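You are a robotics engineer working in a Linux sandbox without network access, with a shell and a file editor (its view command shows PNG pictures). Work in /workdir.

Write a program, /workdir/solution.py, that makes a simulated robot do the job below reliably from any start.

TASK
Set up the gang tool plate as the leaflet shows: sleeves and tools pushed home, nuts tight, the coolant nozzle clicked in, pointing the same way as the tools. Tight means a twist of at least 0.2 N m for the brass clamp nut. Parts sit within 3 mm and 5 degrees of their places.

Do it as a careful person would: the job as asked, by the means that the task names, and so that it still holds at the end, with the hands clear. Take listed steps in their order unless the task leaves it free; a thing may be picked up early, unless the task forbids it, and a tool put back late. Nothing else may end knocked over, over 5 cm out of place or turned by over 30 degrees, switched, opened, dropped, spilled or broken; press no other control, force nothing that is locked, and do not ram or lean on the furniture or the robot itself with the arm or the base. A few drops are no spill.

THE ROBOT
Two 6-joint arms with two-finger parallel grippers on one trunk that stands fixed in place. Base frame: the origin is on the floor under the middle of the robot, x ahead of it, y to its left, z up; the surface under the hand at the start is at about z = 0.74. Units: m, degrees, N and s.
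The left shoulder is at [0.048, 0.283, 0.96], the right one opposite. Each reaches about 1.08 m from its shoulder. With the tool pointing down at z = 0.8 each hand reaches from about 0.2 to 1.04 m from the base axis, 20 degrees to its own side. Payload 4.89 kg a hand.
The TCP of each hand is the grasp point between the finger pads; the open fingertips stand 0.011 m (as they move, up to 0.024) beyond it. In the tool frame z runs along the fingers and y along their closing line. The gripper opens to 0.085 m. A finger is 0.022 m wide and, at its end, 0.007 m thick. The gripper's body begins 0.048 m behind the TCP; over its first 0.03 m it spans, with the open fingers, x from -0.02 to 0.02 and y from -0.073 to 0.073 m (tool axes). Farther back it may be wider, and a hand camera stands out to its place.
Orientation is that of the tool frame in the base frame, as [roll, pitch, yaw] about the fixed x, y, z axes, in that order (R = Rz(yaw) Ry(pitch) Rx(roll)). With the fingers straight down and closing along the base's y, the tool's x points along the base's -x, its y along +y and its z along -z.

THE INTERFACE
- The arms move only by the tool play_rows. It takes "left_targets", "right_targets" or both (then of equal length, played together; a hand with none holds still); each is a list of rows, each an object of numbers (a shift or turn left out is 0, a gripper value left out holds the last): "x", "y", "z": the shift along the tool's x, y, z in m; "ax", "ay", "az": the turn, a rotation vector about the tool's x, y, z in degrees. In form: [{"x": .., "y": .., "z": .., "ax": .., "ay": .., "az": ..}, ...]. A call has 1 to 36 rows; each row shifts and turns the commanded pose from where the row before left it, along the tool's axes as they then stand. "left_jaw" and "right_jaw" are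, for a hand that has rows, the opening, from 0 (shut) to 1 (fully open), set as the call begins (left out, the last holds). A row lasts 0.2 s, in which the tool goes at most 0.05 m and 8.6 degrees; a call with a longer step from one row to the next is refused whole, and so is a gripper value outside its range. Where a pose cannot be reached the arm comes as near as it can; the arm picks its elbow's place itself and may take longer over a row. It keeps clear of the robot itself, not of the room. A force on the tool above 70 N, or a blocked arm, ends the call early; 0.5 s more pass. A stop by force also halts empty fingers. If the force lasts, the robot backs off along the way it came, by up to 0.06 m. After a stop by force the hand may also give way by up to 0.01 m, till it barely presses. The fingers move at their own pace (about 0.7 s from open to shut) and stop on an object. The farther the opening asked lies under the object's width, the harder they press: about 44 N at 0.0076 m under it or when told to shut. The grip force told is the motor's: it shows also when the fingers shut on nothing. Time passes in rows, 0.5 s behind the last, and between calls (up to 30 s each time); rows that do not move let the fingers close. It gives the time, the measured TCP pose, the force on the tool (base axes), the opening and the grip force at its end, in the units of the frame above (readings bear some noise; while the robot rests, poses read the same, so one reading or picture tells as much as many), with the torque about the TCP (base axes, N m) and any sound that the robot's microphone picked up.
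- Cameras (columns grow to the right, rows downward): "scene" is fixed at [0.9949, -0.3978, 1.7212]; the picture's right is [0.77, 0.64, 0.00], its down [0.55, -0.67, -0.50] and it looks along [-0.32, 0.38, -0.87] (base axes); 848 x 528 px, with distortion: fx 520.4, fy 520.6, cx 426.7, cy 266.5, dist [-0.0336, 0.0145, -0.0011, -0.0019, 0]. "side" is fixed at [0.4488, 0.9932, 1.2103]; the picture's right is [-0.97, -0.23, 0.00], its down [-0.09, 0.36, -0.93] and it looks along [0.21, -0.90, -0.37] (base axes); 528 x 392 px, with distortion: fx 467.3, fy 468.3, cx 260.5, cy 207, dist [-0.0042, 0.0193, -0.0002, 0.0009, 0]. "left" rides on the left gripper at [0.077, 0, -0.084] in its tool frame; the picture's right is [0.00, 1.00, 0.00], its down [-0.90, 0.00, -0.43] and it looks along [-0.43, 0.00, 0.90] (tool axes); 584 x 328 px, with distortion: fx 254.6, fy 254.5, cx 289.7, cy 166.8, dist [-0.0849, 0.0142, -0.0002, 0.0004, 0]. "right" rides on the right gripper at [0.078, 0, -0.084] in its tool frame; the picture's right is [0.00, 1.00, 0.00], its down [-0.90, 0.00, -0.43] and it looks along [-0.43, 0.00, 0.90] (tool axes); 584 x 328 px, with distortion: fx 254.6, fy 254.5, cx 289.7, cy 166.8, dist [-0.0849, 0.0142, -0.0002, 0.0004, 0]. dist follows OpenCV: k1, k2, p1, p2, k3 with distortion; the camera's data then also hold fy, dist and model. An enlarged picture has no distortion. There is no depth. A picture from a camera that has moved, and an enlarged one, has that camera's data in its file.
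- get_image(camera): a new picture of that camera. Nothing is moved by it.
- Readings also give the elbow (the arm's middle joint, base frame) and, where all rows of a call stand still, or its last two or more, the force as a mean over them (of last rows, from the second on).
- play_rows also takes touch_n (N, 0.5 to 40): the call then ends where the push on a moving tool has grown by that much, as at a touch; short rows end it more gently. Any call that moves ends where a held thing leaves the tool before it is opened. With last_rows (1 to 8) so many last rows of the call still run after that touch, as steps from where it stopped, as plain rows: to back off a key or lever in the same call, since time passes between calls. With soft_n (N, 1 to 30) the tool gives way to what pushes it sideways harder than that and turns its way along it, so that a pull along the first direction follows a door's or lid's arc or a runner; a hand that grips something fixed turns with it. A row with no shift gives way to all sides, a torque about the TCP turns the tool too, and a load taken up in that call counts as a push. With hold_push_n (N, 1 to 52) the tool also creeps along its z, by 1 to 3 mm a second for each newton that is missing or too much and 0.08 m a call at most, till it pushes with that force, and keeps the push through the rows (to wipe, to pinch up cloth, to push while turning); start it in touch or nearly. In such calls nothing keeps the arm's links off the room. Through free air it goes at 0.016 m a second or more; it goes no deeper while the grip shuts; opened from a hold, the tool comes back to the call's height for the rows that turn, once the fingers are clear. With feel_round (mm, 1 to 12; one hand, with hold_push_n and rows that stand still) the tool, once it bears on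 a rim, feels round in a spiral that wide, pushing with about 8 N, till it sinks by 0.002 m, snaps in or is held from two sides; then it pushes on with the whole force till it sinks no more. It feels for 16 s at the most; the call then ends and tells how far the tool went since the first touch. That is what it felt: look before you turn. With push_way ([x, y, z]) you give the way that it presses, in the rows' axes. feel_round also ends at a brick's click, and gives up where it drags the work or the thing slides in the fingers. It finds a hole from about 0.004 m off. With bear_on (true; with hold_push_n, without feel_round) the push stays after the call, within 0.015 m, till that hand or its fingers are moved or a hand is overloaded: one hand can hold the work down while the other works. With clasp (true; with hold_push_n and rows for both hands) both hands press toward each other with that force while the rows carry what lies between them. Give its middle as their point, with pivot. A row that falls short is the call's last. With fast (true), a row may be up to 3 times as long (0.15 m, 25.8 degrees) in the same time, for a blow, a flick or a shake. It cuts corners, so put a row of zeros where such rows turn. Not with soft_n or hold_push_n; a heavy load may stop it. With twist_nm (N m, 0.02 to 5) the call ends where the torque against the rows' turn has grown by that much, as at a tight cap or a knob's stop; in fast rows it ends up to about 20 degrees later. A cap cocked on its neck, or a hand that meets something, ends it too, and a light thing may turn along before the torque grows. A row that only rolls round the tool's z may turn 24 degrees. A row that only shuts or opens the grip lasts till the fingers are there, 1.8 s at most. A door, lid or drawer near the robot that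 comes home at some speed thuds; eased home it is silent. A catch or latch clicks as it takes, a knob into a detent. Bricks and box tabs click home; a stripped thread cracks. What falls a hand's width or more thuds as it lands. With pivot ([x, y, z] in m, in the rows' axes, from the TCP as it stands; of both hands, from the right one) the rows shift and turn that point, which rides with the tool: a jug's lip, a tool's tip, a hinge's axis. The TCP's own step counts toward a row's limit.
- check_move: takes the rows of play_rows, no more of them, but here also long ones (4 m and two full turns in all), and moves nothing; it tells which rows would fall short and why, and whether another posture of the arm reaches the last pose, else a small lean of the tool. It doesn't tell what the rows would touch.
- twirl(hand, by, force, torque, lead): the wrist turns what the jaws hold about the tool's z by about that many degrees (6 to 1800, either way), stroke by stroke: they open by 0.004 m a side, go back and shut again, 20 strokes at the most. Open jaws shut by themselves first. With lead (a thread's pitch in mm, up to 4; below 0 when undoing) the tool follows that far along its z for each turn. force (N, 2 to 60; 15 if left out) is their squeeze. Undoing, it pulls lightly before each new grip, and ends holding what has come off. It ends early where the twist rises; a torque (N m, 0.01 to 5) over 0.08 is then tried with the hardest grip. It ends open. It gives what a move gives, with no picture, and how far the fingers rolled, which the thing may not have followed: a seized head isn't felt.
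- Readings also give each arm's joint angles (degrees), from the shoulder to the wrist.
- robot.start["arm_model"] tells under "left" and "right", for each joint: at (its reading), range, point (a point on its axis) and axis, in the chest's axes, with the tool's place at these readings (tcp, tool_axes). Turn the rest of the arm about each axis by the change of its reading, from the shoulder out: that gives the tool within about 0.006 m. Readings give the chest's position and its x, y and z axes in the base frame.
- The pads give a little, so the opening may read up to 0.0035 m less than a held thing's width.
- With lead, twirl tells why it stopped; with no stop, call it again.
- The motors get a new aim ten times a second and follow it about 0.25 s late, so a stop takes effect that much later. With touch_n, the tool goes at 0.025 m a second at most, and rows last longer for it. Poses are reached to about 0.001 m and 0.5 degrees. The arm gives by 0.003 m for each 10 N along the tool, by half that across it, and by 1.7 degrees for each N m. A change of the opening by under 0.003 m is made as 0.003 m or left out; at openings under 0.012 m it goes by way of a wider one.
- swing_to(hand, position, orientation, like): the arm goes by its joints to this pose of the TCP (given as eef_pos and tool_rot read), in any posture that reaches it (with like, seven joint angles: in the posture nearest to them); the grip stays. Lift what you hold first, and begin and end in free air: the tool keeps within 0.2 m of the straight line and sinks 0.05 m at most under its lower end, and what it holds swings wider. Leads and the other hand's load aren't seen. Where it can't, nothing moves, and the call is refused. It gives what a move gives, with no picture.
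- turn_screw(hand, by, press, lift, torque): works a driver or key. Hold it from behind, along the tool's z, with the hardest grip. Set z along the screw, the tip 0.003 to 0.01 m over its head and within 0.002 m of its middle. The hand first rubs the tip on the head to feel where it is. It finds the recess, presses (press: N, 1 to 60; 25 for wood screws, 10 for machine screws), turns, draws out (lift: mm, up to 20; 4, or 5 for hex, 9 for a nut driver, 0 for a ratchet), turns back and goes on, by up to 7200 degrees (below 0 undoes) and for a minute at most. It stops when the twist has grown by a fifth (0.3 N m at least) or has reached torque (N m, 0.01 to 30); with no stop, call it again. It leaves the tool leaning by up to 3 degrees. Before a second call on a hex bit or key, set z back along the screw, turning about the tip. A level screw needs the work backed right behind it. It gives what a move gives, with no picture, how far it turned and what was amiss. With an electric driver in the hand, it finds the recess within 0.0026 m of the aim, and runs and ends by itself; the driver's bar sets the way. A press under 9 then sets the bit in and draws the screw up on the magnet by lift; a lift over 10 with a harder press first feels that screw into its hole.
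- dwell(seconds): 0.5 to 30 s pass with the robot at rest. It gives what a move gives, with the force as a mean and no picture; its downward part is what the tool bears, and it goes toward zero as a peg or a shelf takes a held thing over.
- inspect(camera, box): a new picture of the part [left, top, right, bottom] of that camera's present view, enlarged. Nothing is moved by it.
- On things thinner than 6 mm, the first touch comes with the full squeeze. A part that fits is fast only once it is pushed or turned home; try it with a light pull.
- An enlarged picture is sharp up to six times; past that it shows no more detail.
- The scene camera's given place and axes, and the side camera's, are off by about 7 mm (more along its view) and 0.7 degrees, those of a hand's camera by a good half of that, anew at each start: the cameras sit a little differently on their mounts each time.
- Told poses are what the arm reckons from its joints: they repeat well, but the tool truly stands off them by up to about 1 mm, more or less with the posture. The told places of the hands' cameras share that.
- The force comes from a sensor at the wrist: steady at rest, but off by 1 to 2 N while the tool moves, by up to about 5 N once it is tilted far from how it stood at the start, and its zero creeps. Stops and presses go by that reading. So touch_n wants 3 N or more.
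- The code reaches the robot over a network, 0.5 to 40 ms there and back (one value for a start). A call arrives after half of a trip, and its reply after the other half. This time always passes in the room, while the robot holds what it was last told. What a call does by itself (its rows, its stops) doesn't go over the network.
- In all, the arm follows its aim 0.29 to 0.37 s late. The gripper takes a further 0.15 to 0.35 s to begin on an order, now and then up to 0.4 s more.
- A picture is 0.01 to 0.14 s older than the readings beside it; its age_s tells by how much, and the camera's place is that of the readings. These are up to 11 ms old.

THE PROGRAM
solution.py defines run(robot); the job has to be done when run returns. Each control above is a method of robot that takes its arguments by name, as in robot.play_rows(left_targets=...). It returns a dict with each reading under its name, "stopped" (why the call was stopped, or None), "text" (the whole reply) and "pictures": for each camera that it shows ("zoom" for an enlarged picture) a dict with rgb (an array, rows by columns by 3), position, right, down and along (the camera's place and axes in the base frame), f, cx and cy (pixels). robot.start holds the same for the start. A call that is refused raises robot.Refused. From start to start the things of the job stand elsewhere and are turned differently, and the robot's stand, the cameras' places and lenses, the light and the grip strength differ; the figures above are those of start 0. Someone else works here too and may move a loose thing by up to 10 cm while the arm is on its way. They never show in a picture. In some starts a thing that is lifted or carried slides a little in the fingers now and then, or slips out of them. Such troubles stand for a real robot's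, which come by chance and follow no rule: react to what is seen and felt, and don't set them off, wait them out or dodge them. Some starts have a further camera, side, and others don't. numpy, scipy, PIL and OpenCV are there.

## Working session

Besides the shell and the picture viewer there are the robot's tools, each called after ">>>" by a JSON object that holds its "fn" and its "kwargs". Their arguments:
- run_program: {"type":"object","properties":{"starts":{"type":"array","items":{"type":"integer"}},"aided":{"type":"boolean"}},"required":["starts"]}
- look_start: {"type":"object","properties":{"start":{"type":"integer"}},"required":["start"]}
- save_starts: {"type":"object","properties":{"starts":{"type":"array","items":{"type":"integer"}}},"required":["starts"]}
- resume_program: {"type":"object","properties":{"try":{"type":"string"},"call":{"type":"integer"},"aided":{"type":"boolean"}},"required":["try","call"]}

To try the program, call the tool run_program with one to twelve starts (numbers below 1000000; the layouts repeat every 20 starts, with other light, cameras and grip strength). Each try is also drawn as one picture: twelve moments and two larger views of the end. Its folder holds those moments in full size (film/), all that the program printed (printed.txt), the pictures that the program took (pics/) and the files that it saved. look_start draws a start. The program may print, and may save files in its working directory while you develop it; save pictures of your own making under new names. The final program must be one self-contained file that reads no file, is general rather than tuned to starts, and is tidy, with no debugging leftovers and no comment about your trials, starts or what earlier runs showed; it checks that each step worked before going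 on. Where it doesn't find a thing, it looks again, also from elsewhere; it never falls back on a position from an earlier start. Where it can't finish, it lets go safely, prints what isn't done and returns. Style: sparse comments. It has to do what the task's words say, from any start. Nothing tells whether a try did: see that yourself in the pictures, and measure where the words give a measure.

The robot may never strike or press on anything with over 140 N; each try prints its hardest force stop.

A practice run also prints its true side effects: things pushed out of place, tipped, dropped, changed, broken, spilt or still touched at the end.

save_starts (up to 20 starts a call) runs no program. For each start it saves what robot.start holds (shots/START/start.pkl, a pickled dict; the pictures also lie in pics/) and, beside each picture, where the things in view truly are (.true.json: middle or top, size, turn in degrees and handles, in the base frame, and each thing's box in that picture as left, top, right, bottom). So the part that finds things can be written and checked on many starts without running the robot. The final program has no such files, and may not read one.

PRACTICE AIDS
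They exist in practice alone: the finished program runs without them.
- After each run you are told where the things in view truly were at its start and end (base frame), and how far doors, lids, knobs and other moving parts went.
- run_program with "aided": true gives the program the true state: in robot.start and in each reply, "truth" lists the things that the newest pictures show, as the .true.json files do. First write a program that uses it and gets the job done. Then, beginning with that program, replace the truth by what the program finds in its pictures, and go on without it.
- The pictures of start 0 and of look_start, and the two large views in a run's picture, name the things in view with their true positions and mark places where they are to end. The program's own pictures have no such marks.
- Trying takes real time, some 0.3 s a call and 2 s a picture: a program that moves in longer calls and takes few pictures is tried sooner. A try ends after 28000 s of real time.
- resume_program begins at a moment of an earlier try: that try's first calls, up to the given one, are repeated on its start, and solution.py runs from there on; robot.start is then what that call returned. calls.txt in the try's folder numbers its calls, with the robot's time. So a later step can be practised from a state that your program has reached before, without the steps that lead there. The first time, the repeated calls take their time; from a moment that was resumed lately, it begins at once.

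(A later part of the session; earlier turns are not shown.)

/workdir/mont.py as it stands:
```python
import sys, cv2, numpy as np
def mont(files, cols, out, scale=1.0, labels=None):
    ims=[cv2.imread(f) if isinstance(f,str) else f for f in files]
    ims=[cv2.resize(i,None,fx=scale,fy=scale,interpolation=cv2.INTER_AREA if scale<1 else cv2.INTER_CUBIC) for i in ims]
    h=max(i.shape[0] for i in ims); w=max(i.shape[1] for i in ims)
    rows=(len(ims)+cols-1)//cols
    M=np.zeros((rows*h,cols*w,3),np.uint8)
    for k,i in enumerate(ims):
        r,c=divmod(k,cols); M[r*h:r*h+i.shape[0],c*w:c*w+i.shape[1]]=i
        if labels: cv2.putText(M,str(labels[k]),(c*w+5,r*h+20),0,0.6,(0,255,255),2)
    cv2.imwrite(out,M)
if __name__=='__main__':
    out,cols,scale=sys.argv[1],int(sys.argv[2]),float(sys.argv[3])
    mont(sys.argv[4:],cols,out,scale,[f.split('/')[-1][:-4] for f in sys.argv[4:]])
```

View /workdir/v/a.png

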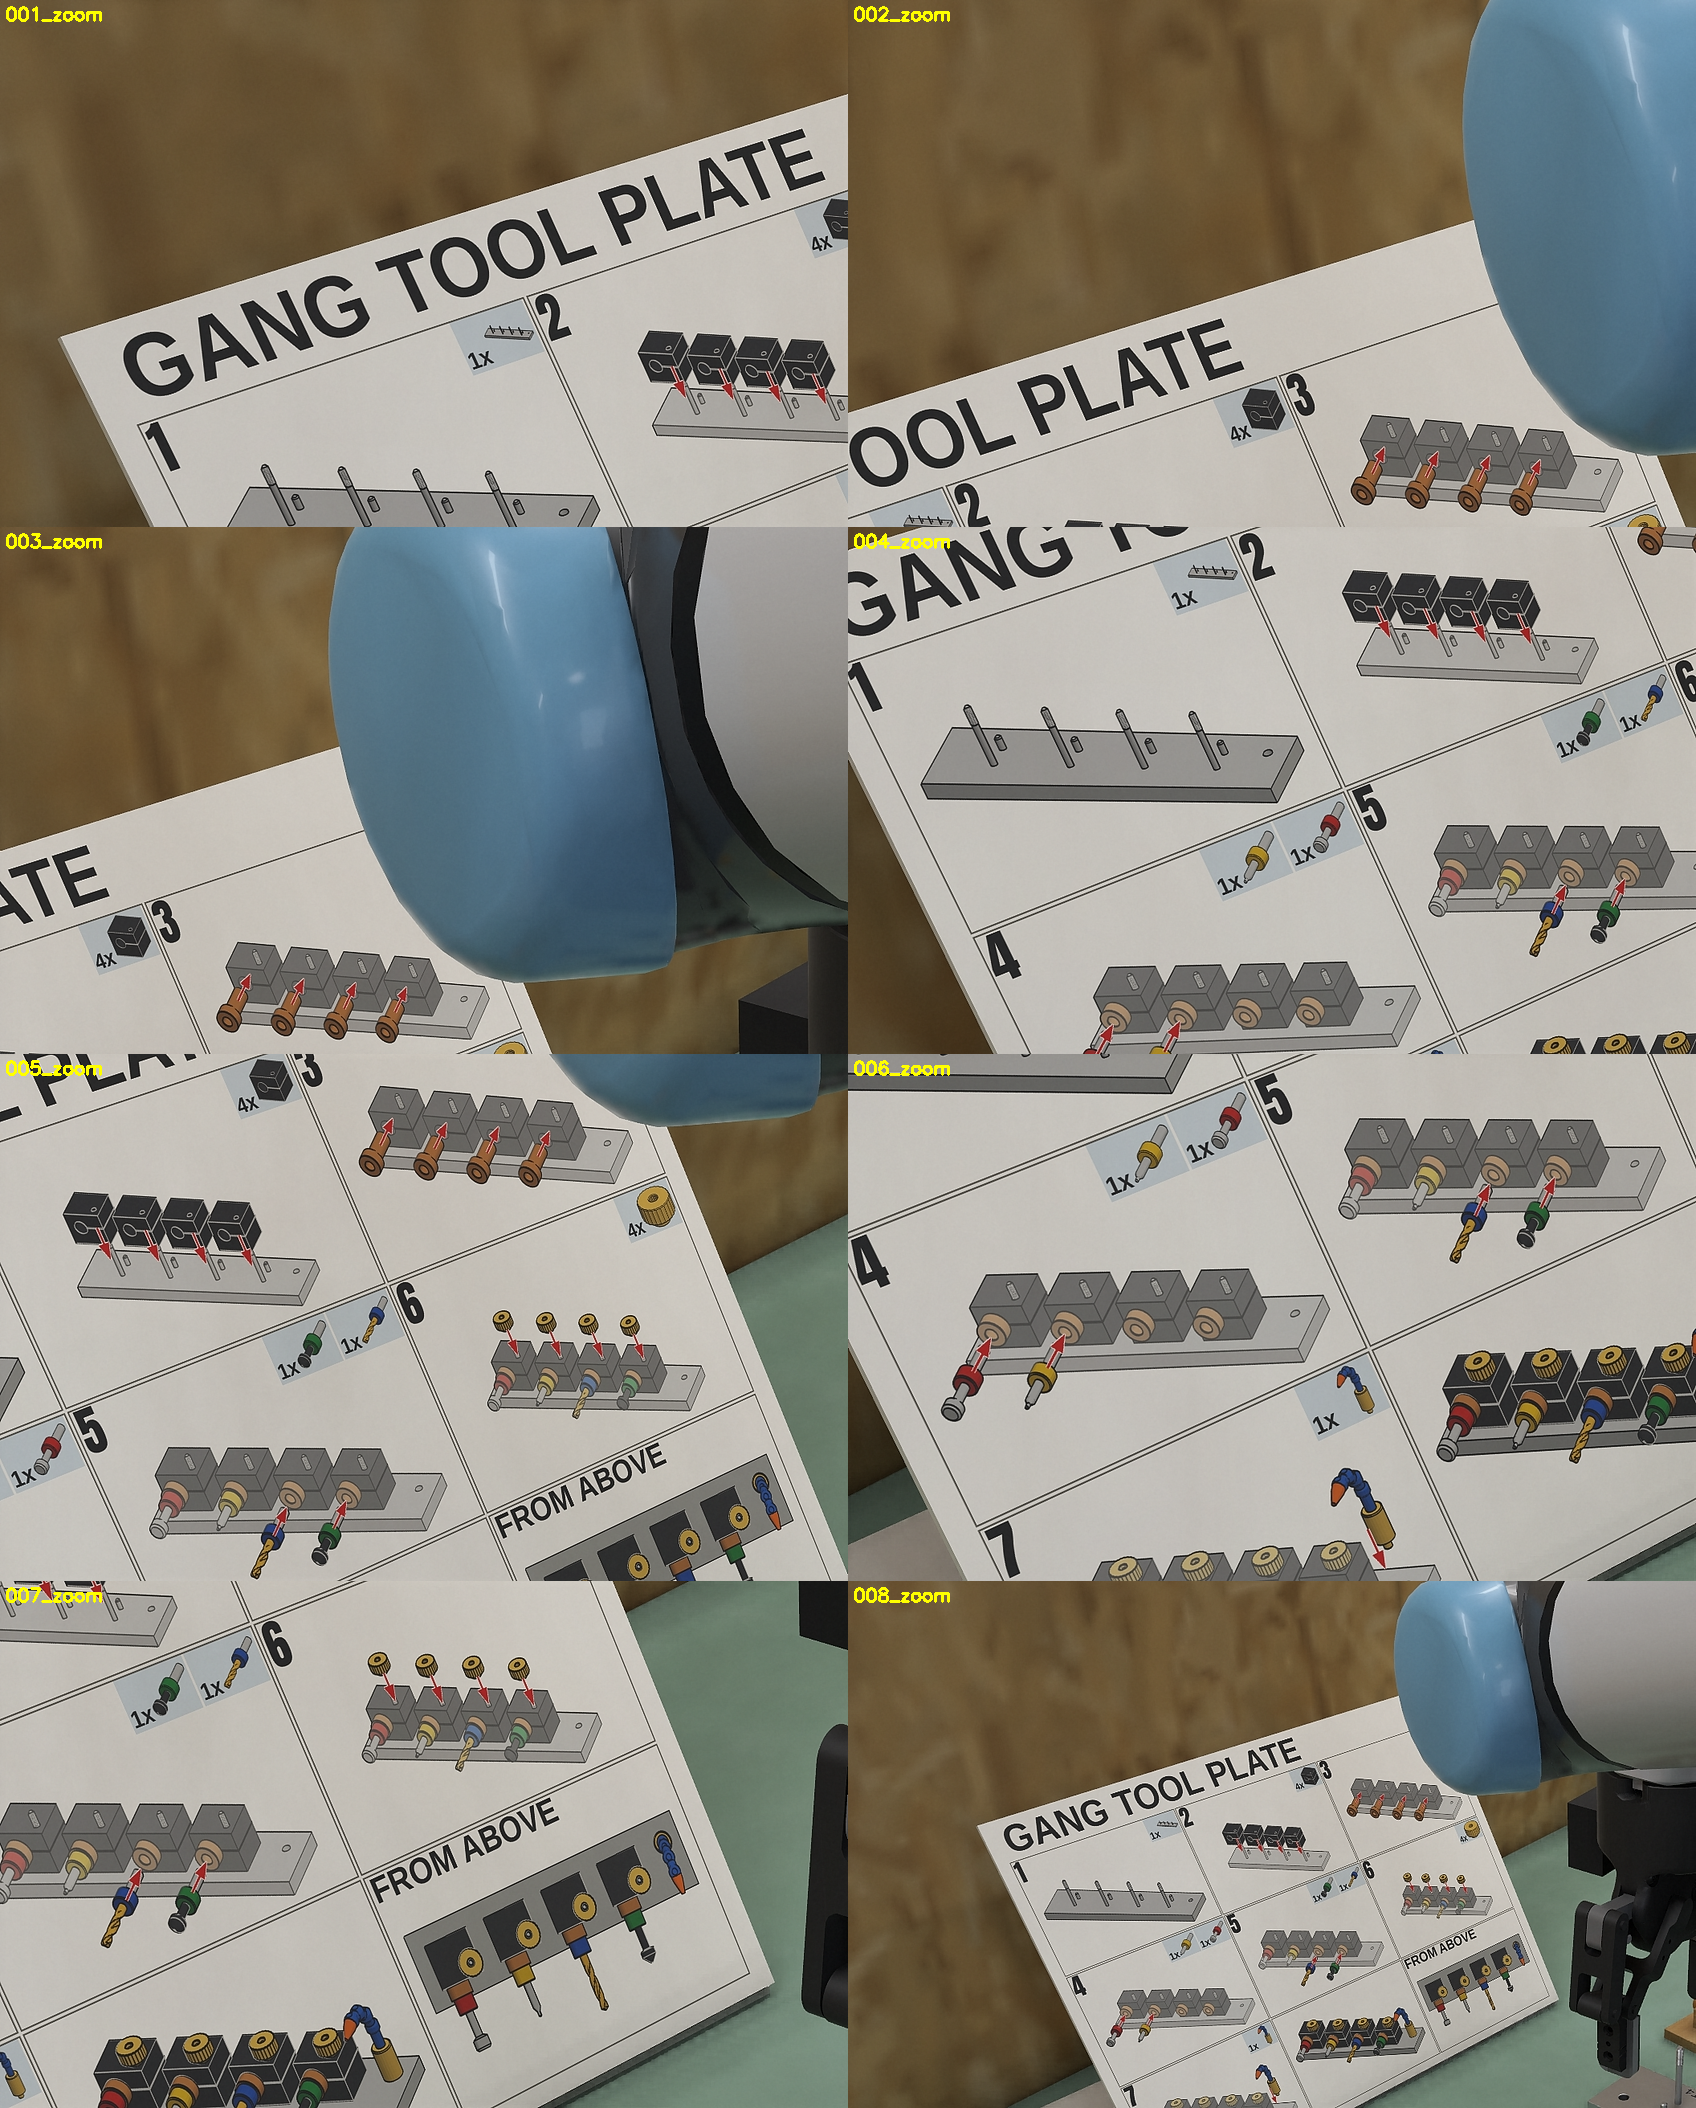

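```bash
cd /workdir; mkdir -p dev; cat > dev/ex.py <<'E'
import numpy as np, pickle, cv2
from scipy.spatial.transform import Rotation as Rot
def down(yaw, lean=0):
    """tool x (camera side) points along yaw; lean>0 tips the fingers toward tool x"""
    c,s=np.cos(np.radians(yaw)),np.sin(np.radians(yaw))
    R=np.array([[c,s,0],[s,-c,0],[0,0,-1.]])
    return R@Rot.from_euler('y',lean,degrees=True).as_matrix()
class Ex:
    def __init__(s,robot):
        s.r=robot; s.last=robot.start; s.n=0; s.log=[]
    def pose(s,h):
        return np.array(s.last[h+'_eef_pos']),Rot.from_euler('xyz',s.last[h+'_tool_rot'],degrees=True).as_matrix()
    def play(s,h,rows,jaw=None,**kw):
        a={h+'_targets':rows}
        if jaw is not None: a[h+'_jaw']=float(jaw)
        s.last=s.r.play_rows(**a,**kw)
        return s.last
    def show(s,h,tag=''):
        L=s.last
        print(tag,L['t'],L[h+'_eef_pos'],L[h+'_tool_rot'],'F',L[h+'_force'],'T',L[h+'_wrist_torque'],'w',L[h+'_grip_width'],L[h+'_gripper_force'],L['stopped'],
              [l for l in L['text'].split('\n') if not l.startswith(('left','right','chest','t:'))])
    def go(s,h,p,R=None,jaw=None,step=0.04,ang=8,fine=True,hold=0,**kw):
        for it in range(3):
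            p0,R0=s.pose(h)
            R1=R0 if R is None else R
            R=R1
            d=np.array(p)-p0; rv=Rot.from_matrix(R0.T@R1).as_rotvec()
            if it and np.linalg.norm(d)<3e-4 and np.degrees(np.linalg.norm(rv))<0.15: break
            n=int(max(1,np.ceil(np.linalg.norm(d)/step),np.ceil(np.degrees(np.linalg.norm(rv))/ang)))
            rows=[]
            for k in range(n):
                Rk=R0@Rot.from_rotvec(rv*k/n).as_matrix()
                t=Rk.T@d/n; a=np.degrees(rv/n)
                rows.append(dict(zip(['x','y','z','ax','ay','az'],map(float,[*t,*a]))))
            rows+=[{}]*hold
            for k in range(0,len(rows),36):
                s.play(h,rows[k:k+36],jaw,**kw)
                if s.last['stopped']: print('stopped',s.last['stopped']); return False
            if not fine or kw: break
        return True
    def shot(s,cam,name,box=None):
        r=s.r.get_image(camera=cam) if box is None else s.r.inspect(camera=cam,box=[int(b) for b in box])
        p=r['pictures'][cam if box is None else 'zoom']
        p=dict(p); p['state']={k:v for k,v in s.last.items() if k not in('pictures',)}; p['cam']=cam
        pickle.dump(p,open(name+'.pkl','wb'))
        cv2.imwrite(name+'.png',p['rgb'][...,::-1])
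        return p
    def aim(s,h,target,yaw,dist,elev):
        """camera looks at target from dist, from azimuth yaw, elev degrees over level"""
        lean=-(90-elev)+25.5
        R=down(yaw,lean)
        along=R@np.array([-0.4305,0,0.9026])
        c=np.array(target)-along*dist
        return c-R@np.array([0.077,0,-0.084]),R
def proj(p,X):
    X=np.atleast_2d(X)-p['position']
    z=X@p['along']; x=X@p['right']/z; y=X@p['down']/z
    if 'dist' in p:
        k1,k2,p1,p2,k3=p['dist']; r2=x*x+y*y; g=1+k1*r2+k2*r2*r2+k3*r2**3
        x,y=x*g+2*p1*x*y+p2*(r2+2*x*x),y*g+p1*(r2+2*y*y)+2*p2*x*y
    return np.stack([p['f']*x+p['cx'],p.get('fy',p['f'])*y+p['cy']],1)
def box_at(p,X,half):
    u,v=proj(p,X)[0]; H,W=p['rgb'].shape[:2]
    z=(np.array(X)-p['position'])@p['along']; h=half*p['f']/z; w=h*W/H
    return [max(0,u-w),max(0,v-h),min(W,u+w),min(H,v+h)]
E
cat > solution.py <<'E'
import sys; sys.path.insert(0,'/workdir/dev')
from ex import *
def run(robot):
    e=Ex(robot)
    sc=robot.start['pictures']['scene']; sd=robot.start['pictures']['side']
    e.shot('scene','g_scene',box_at(sc,np.array(robot.start['left_eef_pos'])+[0,0,0.08],0.12))
    e.shot('side','g_side',box_at(sd,np.array(robot.start['left_eef_pos'])+[0,0,0.08],0.12))
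    def view(h,name,T,yaw,dist,elev,half):
        p,R=e.aim(h,T,yaw,dist,elev)
        e.go(h,p,R,hold=1); e.show(h,name)
        w=e.shot(h,name+'_w')
        e.shot(h,name+'_z',box_at(w,T,half))
        return w
    w=view('left','hold_top',[0.606,0.024,0.76],180,0.2,90,0.04)
    w=view('left','hold_a',[0.606,0.024,0.76],171,0.2,50,0.04)
    w=view('left','hold_b',[0.606,0.024,0.76],81,0.2,50,0.04)
    w=view('left','hold_c',[0.737,0.059,0.76],99,0.2,50,0.04)
    w=view('left','nut_a',[0.825,0.217,0.748],150,0.2,45,0.025)
    w=view('left','nut_top',[0.825,0.217,0.748],180,0.2,90,0.025)
    e.go('left',[0.5,0.35,1.0],down(180))
    w=view('right','plate_top',[0.589,-0.136,0.752],180,0.26,90,0.17)
    w=view('right','sl_top',[0.705,-0.36,0.77],170,0.2,90,0.06)
    w=view('right','tool_top',[0.58,-0.34,0.77],170,0.2,90,0.065)
    w=view('right','tool_a',[0.58,-0.34,0.77],170,0.22,50,0.065)
    w=view('right','sl_a',[0.705,-0.36,0.77],170,0.22,50,0.06)
    w=view('right','sl_b',[0.69,-0.443,0.77],260,0.22,40,0.04)
    w=view('right','tool_b',[0.555,-0.42,0.77],260,0.22,40,0.05)
    e.go('right',[0.55,-0.3,1.0],down(260))
    w=view('right','plate_a',[0.589,-0.136,0.77],266,0.26,45,0.1)
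    e.shot('right','plate_a1',box_at(w,[0.52,-0.136,0.78],0.05))
    e.shot('right','plate_a2',box_at(w,[0.68,-0.136,0.78],0.05))
E
```

```text
(no output)
```

>>> {"fn": "run_program", "kwargs": {"starts": [14]}}

```text
start 14: the program ran to its end; ended at 69 s after 80 calls; force stops 0; side effects: none; picture: runs/003_start14/film.png
truly, at the start (base frame, m): gang tool plate middle [0.589, -0.136, 0.775], turned -4.0 degrees; split tool holder middle [0.828, 0.372, 0.76], turned 4.0 degrees; bronze reducing sleeve middle [0.72, -0.277, 0.77], turned -100.0 degrees; red bar stop middle [0.574, -0.366, 0.77], turned -100.0 degrees; split tool holder middle [0.606, 0.024, 0.76], turned -99.0 degrees; bronze reducing sleeve middle [0.71, -0.333, 0.77], turned -100.0 degrees; yellow center drill middle [0.594, -0.256, 0.77], turned -100.0 degrees; split tool holder middle [0.448, 0.096, 0.76], turned -32.0 degrees; bronze reducing sleeve middle [0.701, -0.388, 0.77], turned -100.0 degrees; blue twist drill middle [0.555, -0.42, 0.77], turned -100.0 degrees; split tool holder middle [0.737, 0.059, 0.76], turned 9.0 degrees; bronze reducing sleeve middle [0.691, -0.443, 0.77], turned -100.0 degrees; green countersink middle [0.584, -0.311, 0.77], turned -100.0 degrees; brass clamp nut middle [0.753, -0.069, 0.748], turned 14.0 degrees; brass clamp nut middle [0.825, 0.217, 0.748], turned 36.0 degrees; brass clamp nut middle [0.832, 0.076, 0.748], turned 53.0 degrees
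truly, at the end (base frame, m): gang tool plate middle [0.589, -0.136, 0.775], turned -4.0 degrees; split tool holder middle [0.828, 0.372, 0.76], turned 4.0 degrees; bronze reducing sleeve middle [0.72, -0.277, 0.77], turned -100.0 degrees; red bar stop middle [0.574, -0.366, 0.77], turned -100.0 degrees; split tool holder middle [0.606, 0.024, 0.76], turned -99.0 degrees; bronze reducing sleeve middle [0.71, -0.333, 0.77], turned -100.0 degrees; yellow center drill middle [0.594, -0.256, 0.77], turned -100.0 degrees; split tool holder middle [0.448, 0.096, 0.76], turned -32.0 degrees; bronze reducing sleeve middle [0.701, -0.388, 0.77], turned -100.0 degrees; blue twist drill middle [0.555, -0.42, 0.77], turned -100.0 degrees; split tool holder middle [0.737, 0.059, 0.76], turned 9.0 degrees; bronze reducing sleeve middle [0.691, -0.443, 0.77], turned -100.0 degrees; green countersink middle [0.584, -0.311, 0.77], turned -100.0 degrees; brass clamp nut middle [0.753, -0.069, 0.748], turned 14.0 degrees; brass clamp nut middle [0.825, 0.217, 0.748], turned 36.0 degrees; brass clamp nut middle [0.832, 0.076, 0.748], turned 53.0 degrees
hold_top 4.2 [0.6396, 0.0235, 0.8506] [-179.6, -25.3, 179.6] F [1.7, 0.1, 0.7] T [0.01, 0.19, 0.03] w 0.0851 0.1 None []
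hold_a 8.4 [0.5735, 0.0298, 0.8514] [179.8, 14.4, 170.8] F [-1.8, 0.1, 0.0] T [-0.04, -0.24, 0.01] w 0.0851 0.0 None []
hold_b 13.9 [0.6114, 0.0563, 0.8519] [-179.7, 14.7, 81.2] F [0.7, -0.1, -0.6] T [-0.01, 0.1, -0.01] w 0.0851 0.0 None []
hold_c 17.8 [0.7316, 0.0918, 0.8509] [-180.0, 14.5, 99.1] F [-0.1, 0.2, -0.5] T [-0.06, -0.05, 0.03] w 0.0851 0.0 None []
nut_a 22.3 [0.7897, 0.238, 0.8359] [-179.8, 19.7, 150.3] F [-1.4, 0.8, 0.2] T [-0.15, -0.19, 0.0] w 0.0851 0.1 None []
nut_top 26.3 [0.8511, 0.2184, 0.8383] [-179.6, -22.6, 178.4] F [1.1, -0.3, 0.4] T [0.07, 0.13, 0.01] w 0.0851 0.0 None []
plate_top 35.4 [0.6232, -0.1363, 0.9031] [179.7, -25.7, -179.8] F [2.0, 1.2, -1.0] T [-0.19, 0.35, 0.1] w 0.0851 0.0 None []
sl_top 39.9 [0.7381, -0.3659, 0.8608] [179.7, -25.1, 170.3] F [2.5, 0.7, -1.0] T [-0.14, 0.41, 0.09] w 0.0851 0.0 None []
tool_top 43.7 [0.6132, -0.3463, 0.8613] [-179.8, -25.4, 169.8] F [2.3, 0.2, -1.0] T [-0.05, 0.4, 0.07] w 0.0851 0.0 None []
tool_a 47.8 [0.5349, -0.332, 0.8768] [-179.7, 14.6, 169.7] F [-1.5, -0.4, 1.6] T [0.06, -0.16, 0.01] w 0.0851 0.0 None []
sl_a 51.7 [0.6598, -0.3518, 0.8768] [-179.7, 14.4, 170.3] F [-1.5, -0.3, 1.5] T [0.02, -0.18, 0.0] w 0.0851 0.1 None []
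sl_b 57.2 [0.6794, -0.5052, 0.8673] [179.8, 24.2, -100.2] F [0.2, 0.0, 0.2] T [-0.03, 0.06, 0.0] w 0.0851 0.1 None []
tool_b 61.1 [0.5431, -0.4827, 0.8669] [-179.7, 24.3, -99.7] F [0.4, -0.6, -0.1] T [0.08, 0.07, 0.03] w 0.0851 0.0 None []
plate_a 68.6 [0.5829, -0.2189, 0.8991] [-179.8, 19.8, -93.8] F [-0.5, -0.9, 1.2] T [0.06, -0.07, -0.02] w 0.0851 0.1 None []
```

```bash
cd /workdir; P=runs/003_start14; python3 mont.py v/a.png 3 1 $P/{hold_top_w,hold_top_z,hold_a_z,hold_b_z,hold_c_z,nut_a_z,nut_top_z,plate_top_z,sl_top_z,tool_top_z,tool_a_z,sl_a_z,sl_b_z,tool_b_z,plate_a_z,plate_a1,plate_a2,plate_a_w}.png;  python3 mont.py v/b.png 2 1 $P/g_scene.png $P/g_side.png
```

```text
(no output)
```

View /workdir/v/a.png

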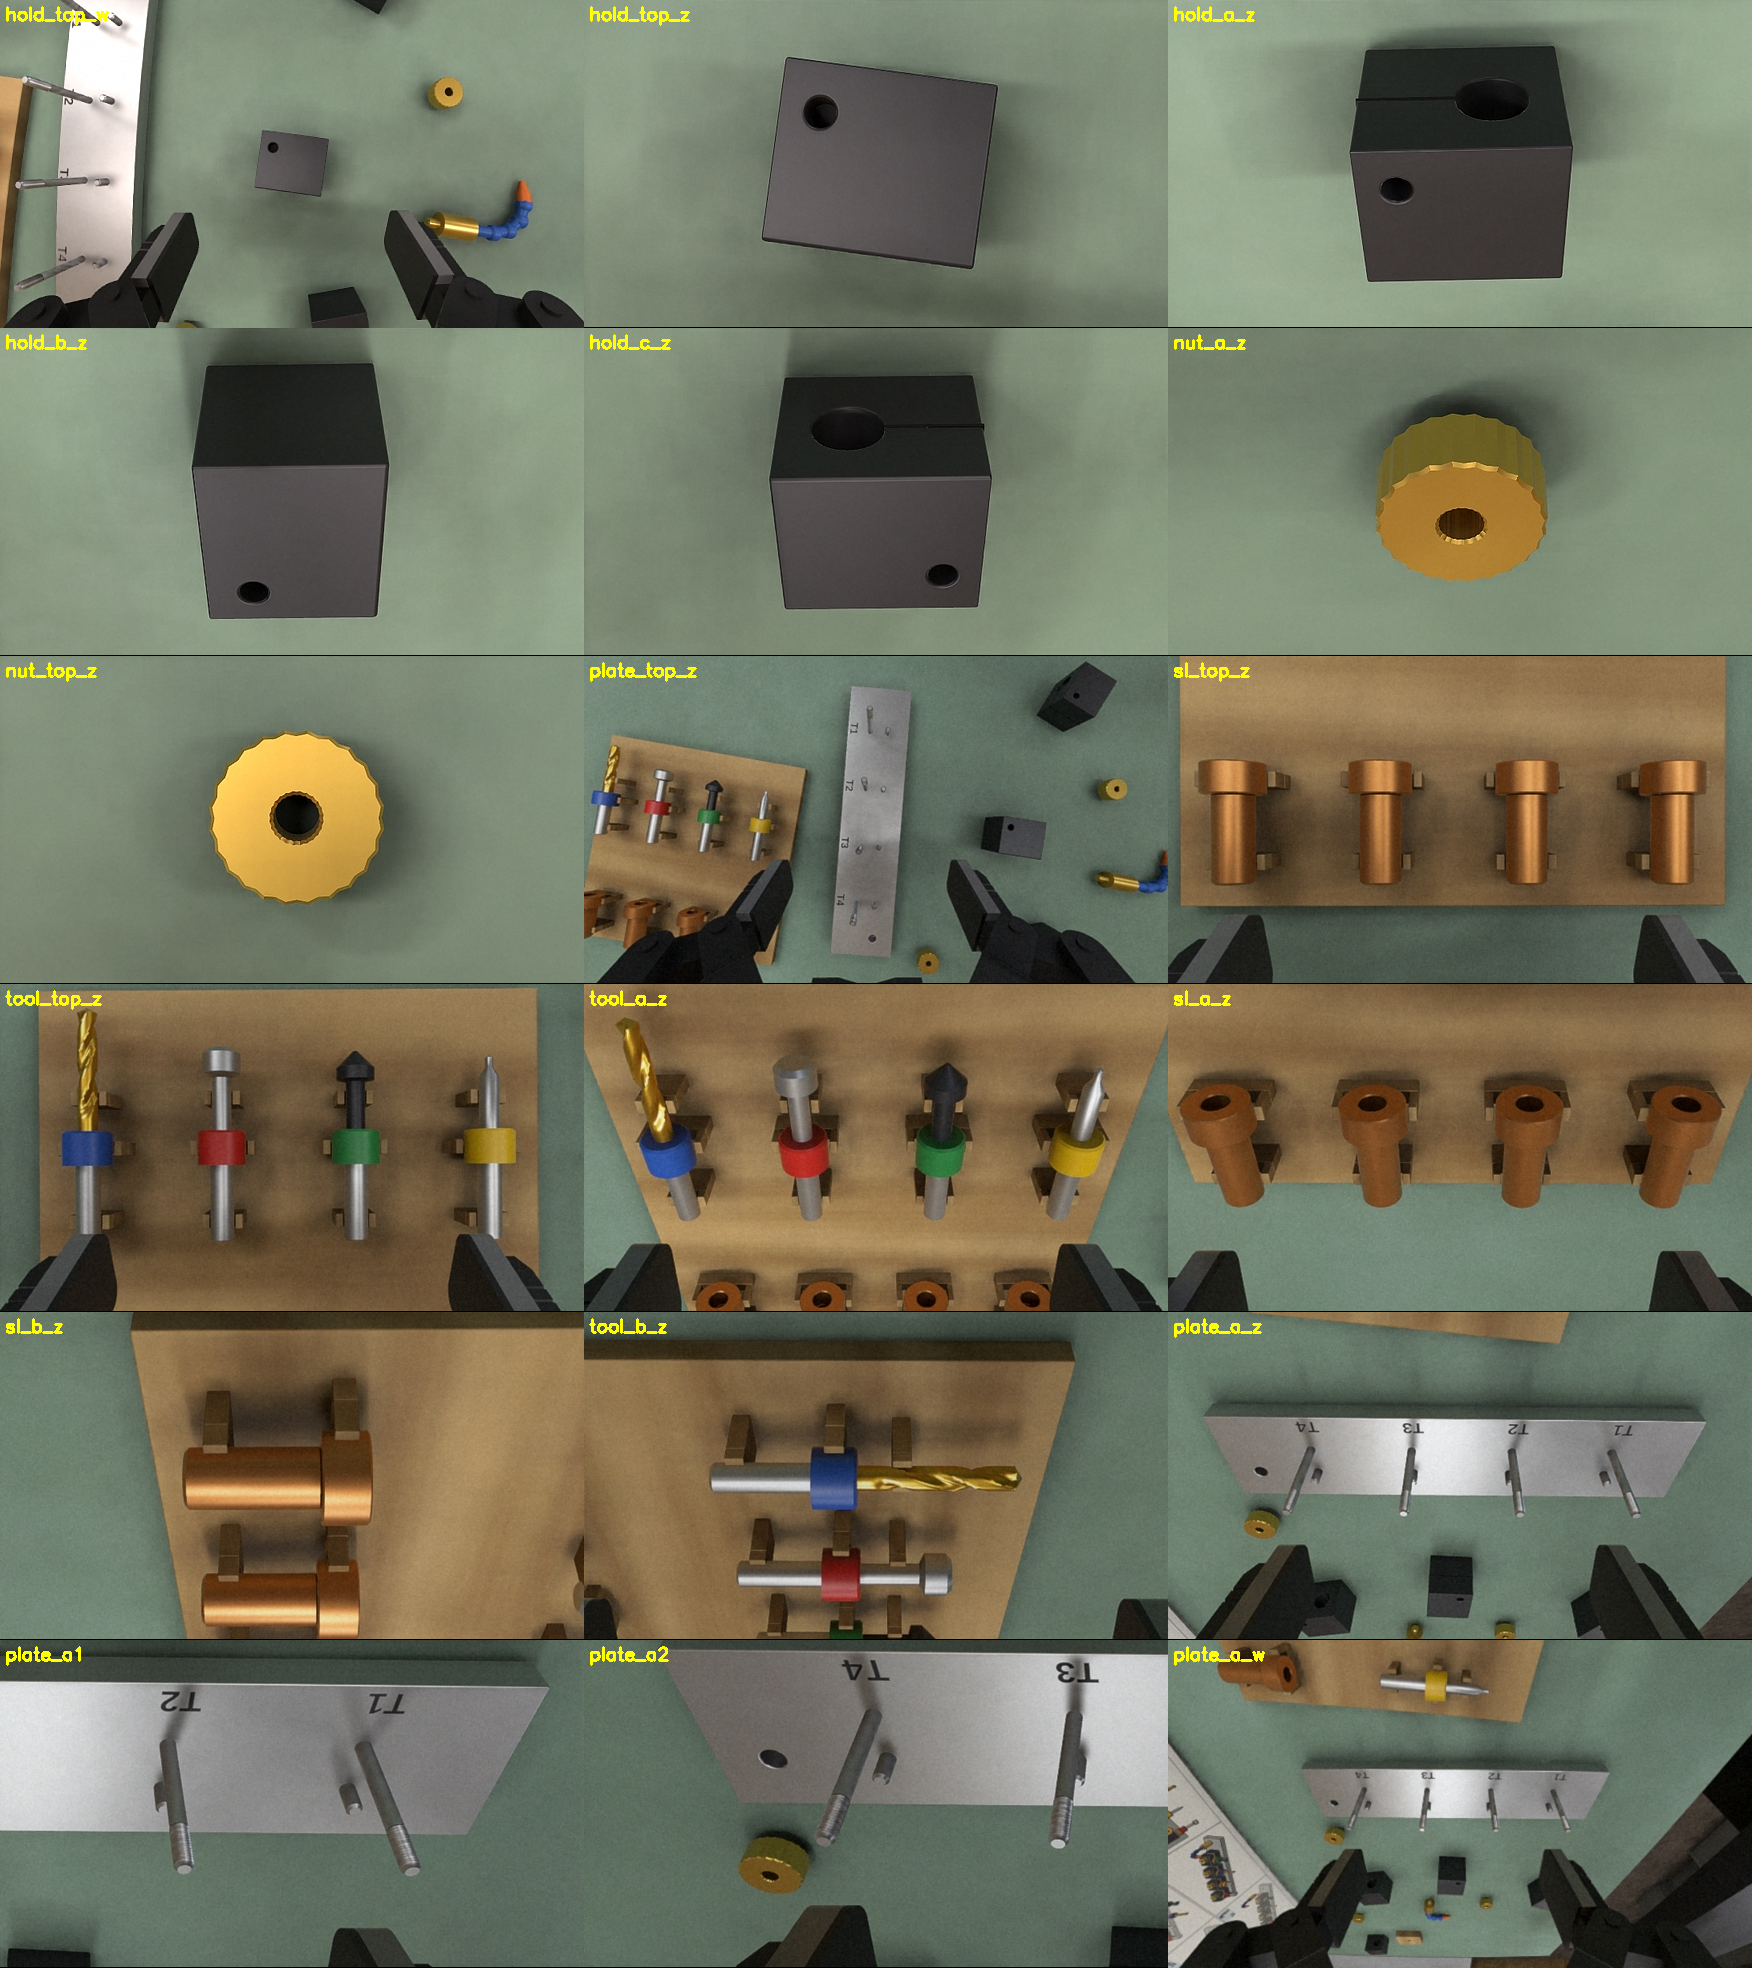

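View /workdir/v/b.png

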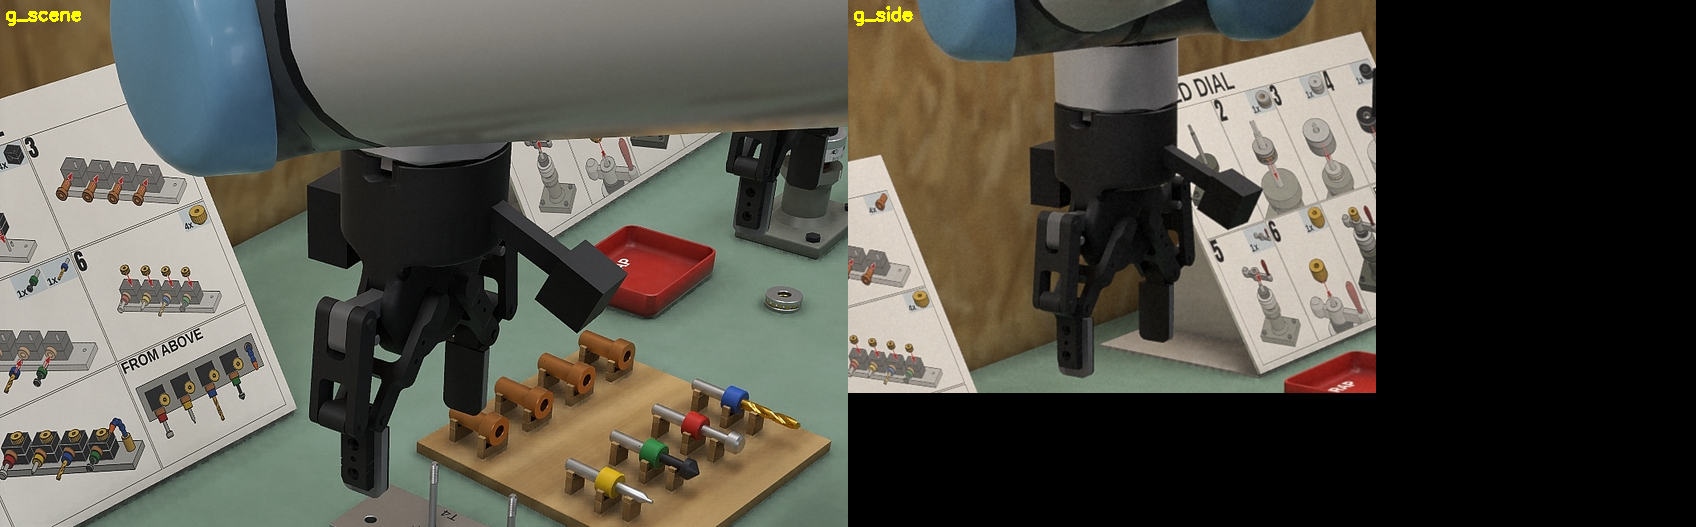

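```bash
cd /workdir; cat > dev/mf.py <<'E'
"""dev tool: fit parametric solids to edges in saved pictures (dimensions + camera offsets)"""
import numpy as np, pickle, cv2
from scipy.spatial.transform import Rotation as Rot
from scipy.ndimage import map_coordinates, gaussian_filter
from scipy.optimize import least_squares
from ex import proj
def Rz(a): return Rot.from_euler('z',a,degrees=True).as_matrix()
def load(f):
    p=pickle.load(open(f+'.pkl','rb')); p['name']=f
    p['img']=gaussian_filter(p['rgb'].astype(np.float32),(0.7,0.7,0)); return p
def cam(p,off):
    q=dict(p); R=np.stack([p['right'],p['down'],p['along']],1)
    u,_,vt=np.linalg.svd(R); R=u@vt
    q['position']=p['position']+R@np.array(off[:3])*1e-3
    R=R@Rot.from_rotvec(np.radians(off[3:6])).as_matrix()
    q['right'],q['down'],q['along']=R.T; return q
def box(c,size,R=np.eye(3),edges=True): return ('box',np.array(c,float),np.array(size,float)/2,R,edges)
def cyl(a,b,d,ends='ab',d2=None,sil=True): return ('cyl',np.array(a,float),np.array(b,float),d/2,ends,(d2 if d2 is not None else d)/2,sil)
def ring(c,ax,d): return ('ring',np.array(c,float),np.array(ax,float),d/2)
def place(prims,R,t,s=1e-3):
    o=[]
    for q in prims:
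        if q[0]=='box': o.append(('box',R@q[1]*s+t,q[2]*s,R@q[3],q[4]))
        if q[0]=='cyl': o.append(('cyl',R@q[1]*s+t,R@q[2]*s+t,q[3]*s,q[4],q[5]*s,q[6]))
        if q[0]=='ring': o.append(('ring',R@q[1]*s+t,R@q[2],q[3]*s))
    return o
def basis(a):
    u=np.cross(a,[0.3,0.5,0.81]); u/=np.linalg.norm(u); return u,np.cross(a,u)
def circ(c,a,r,n=24):
    u,v=basis(a); t=np.arange(n)*2*np.pi/n
    return c+r*(np.outer(np.cos(t),u)+np.outer(np.sin(t),v)), np.outer(-np.sin(t),u)+np.outer(np.cos(t),v)
def samples(prims,eye,n=14):
    P,T=[],[]; s=np.linspace(0.08,0.92,n)[:,None]
    for q in prims:
        if q[0]=='box' and q[4]:
            _,c,h,R,_=q
            for i in range(3):
                j,k=(i+1)%3,(i+2)%3
                for a in(-1,1):
                    for b in(-1,1):
                        P.append(c+R[:,j]*h[j]*a+R[:,k]*h[k]*b+(2*s-1)*h[i]*R[:,i]); T.append(np.tile(R[:,i],(n,1)))
        if q[0]=='cyl':
            _,a,b,r,ends,r2,sil=q; ax=(b-a)/np.linalg.norm(b-a)
            w=eye-a; w-=ax*(w@ax); D=np.linalg.norm(w); w/=D; v=np.cross(ax,w); k=min(r/D,0.99)
            if sil:
              for sg in(-1,1):
                d=w*k+sg*v*np.sqrt(1-k*k); P.append(a+d*r+s*(b-a+d*(r2-r))); T.append(np.tile(ax,(n,1)))
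            for e,c,rr in(('a',a,r),('b',b,r2)):
                if e in ends: p,t=circ(c,ax,rr); P.append(p); T.append(t)
        if q[0]=='ring': p,t=circ(q[1],q[2],q[3]); P.append(p); T.append(t)
    return np.concatenate(P),np.concatenate(T)
def hidden(prims,eye,P,eps=3e-4):
    d=P-eye; H=np.zeros(len(P),bool)
    for q in prims:
        if q[0]=='box':
            _,c,h,R,_=q; o=(eye-c)@R; dd=d@R; h=h-eps
            with np.errstate(all='ignore'): t1=(-h-o)/dd; t2=(h-o)/dd
            lo=np.minimum(t1,t2).max(1); hi=np.maximum(t1,t2).min(1)
            H|=(lo<hi)&(lo<1)&(hi>0)
        if q[0]=='cyl':
            _,a,b,r,_,r2,_=q; L=np.linalg.norm(b-a); ax=(b-a)/L; r=min(r,r2)-eps/3
            o=eye-a; oz=o@ax; dz=d@ax; op=o-oz*ax; dp=d-np.outer(dz,ax)
            A=(dp*dp).sum(1); B=dp@op; C=op@op-r*r; disc=B*B-A*C; sq=np.sqrt(np.maximum(disc,0))
            t1=(eps/3-oz)/dz; t2=(L-eps/3-oz)/dz
            lo=np.maximum((-B-sq)/A,np.minimum(t1,t2)); hi=np.minimum((-B+sq)/A,np.maximum(t1,t2))
            H|=(disc>0)&(lo<hi)&(lo<1)&(hi>0)
    return H
def match(p,q,prims,rng,thr=3):
    P,T=samples(prims,q['position']); uv=proj(q,P); t=proj(q,P+T*1e-4)-uv
    t/=np.linalg.norm(t,axis=1)[:,None]+1e-12; n=np.stack([-t[:,1],t[:,0]],1)
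    H,W=p['rgb'].shape[:2]
    ok=~hidden(prims,q['position'],P)&(uv[:,0]>3)&(uv[:,0]<W-4)&(uv[:,1]>3)&(uv[:,1]<H-4)
    s=np.arange(-rng-1,rng+1.01,0.5)
    pts=uv[:,None,None]+s[None,:,None,None]*n[:,None,None]+np.array([-1.5,0,1.5])[None,None,:,None]*t[:,None,None]
    v=np.stack([map_coordinates(p['img'][...,c],[pts[...,1]-0,pts[...,0]-0],order=1,mode='nearest').mean(2) for c in range(3)],-1)
    g=np.linalg.norm(v[:,2:]-v[:,:-2],axis=2); s=s[1:-1]
    peak=(g[:,1:-1]>=g[:,2:])&(g[:,1:-1]>g[:,:-2])
    sc=np.sqrt(g[:,1:-1])*peak*np.exp(-0.5*(s[1:-1]/(rng*0.7))**2); k=sc.argmax(1)+1; i=np.arange(len(k))
    a,b,c=g[i,k-1],g[i,k],g[i,k+1]; off=s[k]+0.25*(a-c)/np.minimum(a-2*b+c,-1e-6)
    ok&=(b>thr)&(sc.max(1)>0)
    return ok,uv+off[:,None]*n,n
def fit(views,model,par,free,rngs=(12,8,5,3,2),prior={}):
    """model(par,view)->(prims in world, cam offset)"""
    par=dict(par)
    for rng in rngs:
        M=[]
        for p in views:
            pr,off=model(par,p); M.append(match(p,cam(p,off),pr,rng))
        def res(x,split=False):
            d=dict(par); d.update(zip(free,x)); r=[]
            for p,(ok,m,n) in zip(views,M):
                pr,off=model(d,p); q=cam(p,off); P,_=samples(pr,q['position'])
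                r.append(((proj(q,P[ok])-m[ok])*n[ok]).sum(1))
            if split: return r
            return np.concatenate(r+[[(d[k]-v[0])/v[1] for k,v in prior.items()]])
        s=least_squares(res,[par[k] for k in free],loss='cauchy',f_scale=max(0.5,rng/4),max_nfev=12,diff_step=None,x_scale='jac')
        par.update(zip(free,s.x))
    print([f"{p['name'].split('/')[-1]} {len(r)} {np.median(np.abs(r)):.2f}" for p,r in zip(views,res(s.x,True))])
    print({k:round(float(par[k]),2) for k in free}); return par
def draw(views,model,par,out,cols=3,k=1):
    ims=[]
    for p in views:
        pr,off=model(par,p); q=cam(p,off); P,_=samples(pr,q['position']); P=P[~hidden(pr,q['position'],P)]
        im=cv2.resize(p['rgb'][...,::-1],None,fx=k,fy=k,interpolation=cv2.INTER_CUBIC).copy()
        for u,v in proj(q,P):
            if abs(u)<5000 and abs(v)<5000: cv2.circle(im,(int(((u+.5)*k-.5)*16),int(((v+.5)*k-.5)*16)),14,(255,0,255),-1,cv2.LINE_AA,4)
        ims.append(im)
    import sys; sys.path.insert(0,'/workdir'); from mont import mont
    mont(ims,cols,out)
def onplane(q,uv,z):
    d=q['along']+q['right']*(uv[0]-q['cx'])/q['f']+q['down']*(uv[1]-q['cy'])/q['f']
    return q['position']+d*(z-q['position'][2])/d[2]
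E
cat > dev/m1.py <<'E'
from mf import *
D='/workdir/runs/003_start14/'
V=[load(D+n) for n in ['hold_top_z','hold_a_z','hold_b_z','hold_c_z']]
def holder(d): return [box([0,0,20],[46,40,40]),ring([d['hx'],d['hy'],40],[0,0,1],d['hd']),ring([d['bx'],-20,d['bz']],[0,1,0],d['bd']),ring([d['bx'],20,d['bz']],[0,1,0],d['bd'])]
def model(d,p):
    k='2' if 'hold_c' in p['name'] else '1'
    return place(holder(d),Rz(d['a'+k]),np.array([d['x'+k],d['y'+k],740])*1e-3),[d['c%d'%i] for i in range(6)]
par=dict(x1=606,y1=24,a1=-99,x2=737,y2=59,a2=9,hx=14,hy=-10,hd=7.5,bx=-7,bz=20,bd=17,**{'c%d'%i:0 for i in range(6)})
par=fit(V,model,par,['c0','c1','c2'],rngs=(25,15,8))
par=fit(V,model,par,list(par),prior={'x1':(606,.5),'y1':(24,.5),'x2':(737,.5),'y2':(59,.5),'c3':(0,1),'c4':(0,1),'c5':(0,1)})
draw(V,model,par,'/workdir/v/a.png',2)
V=[load(D+n) for n in ['plate_top_z','plate_a_z','plate_a1','plate_a2']]
for v,uvs,z in [(V[0],[(286,55),(283,75),(303,75),(288,282),(270,268),(281,130),(299,133),(291,250)],0.752)]:
    for uv in uvs: print(uv,Rz(4)@(onplane(v,uv,z)-[0.589,-0.136,0])*1e3)
E
cd dev; time python3 m1.py
```

```text
['hold_top_z 82 1.02', 'hold_a_z 146 1.20', 'hold_b_z 122 1.32', 'hold_c_z 146 1.43']
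{'c0': 0.06, 'c1': 0.58, 'c2': 5.2}
['hold_top_z 82 0.67', 'hold_a_z 146 0.26', 'hold_b_z 122 0.20', 'hold_c_z 146 0.25']
{'x1': 605.67, 'y1': 24.28, 'a1': -98.86, 'x2': 737.36, 'y2': 59.56, 'a2': 8.94, 'hx': 13.96, 'hy': -9.01, 'hd': 7.36, 'bx': -7.04, 'bz': 22.3, 'bd': 16.19, 'c0': 0.66, 'c1': 0.82, 'c2': 5.51, 'c3': 0.13, 'c4': -0.14, 'c5': 0.76}
(286, 55) [-127.63185634  -13.41922537  752.        ]
(283, 75) [-104.11962322  -15.24562681  752.        ]
(303, 75) [-105.81371331    7.97501409  752.        ]
(288, 282) [135.35997933   7.62687381 752.        ]
(270, 268) [120.62248273 -14.35567133 752.        ]
(281, 130) [-40.06984336 -13.0147696  752.        ]
(299, 133) [-38.08780881   8.11266329 752.        ]
(291, 250) [ 98.13064353   8.46940266 752.        ]
real	0m2.009s
user	0m3.042s
sys	0m0.123s
```

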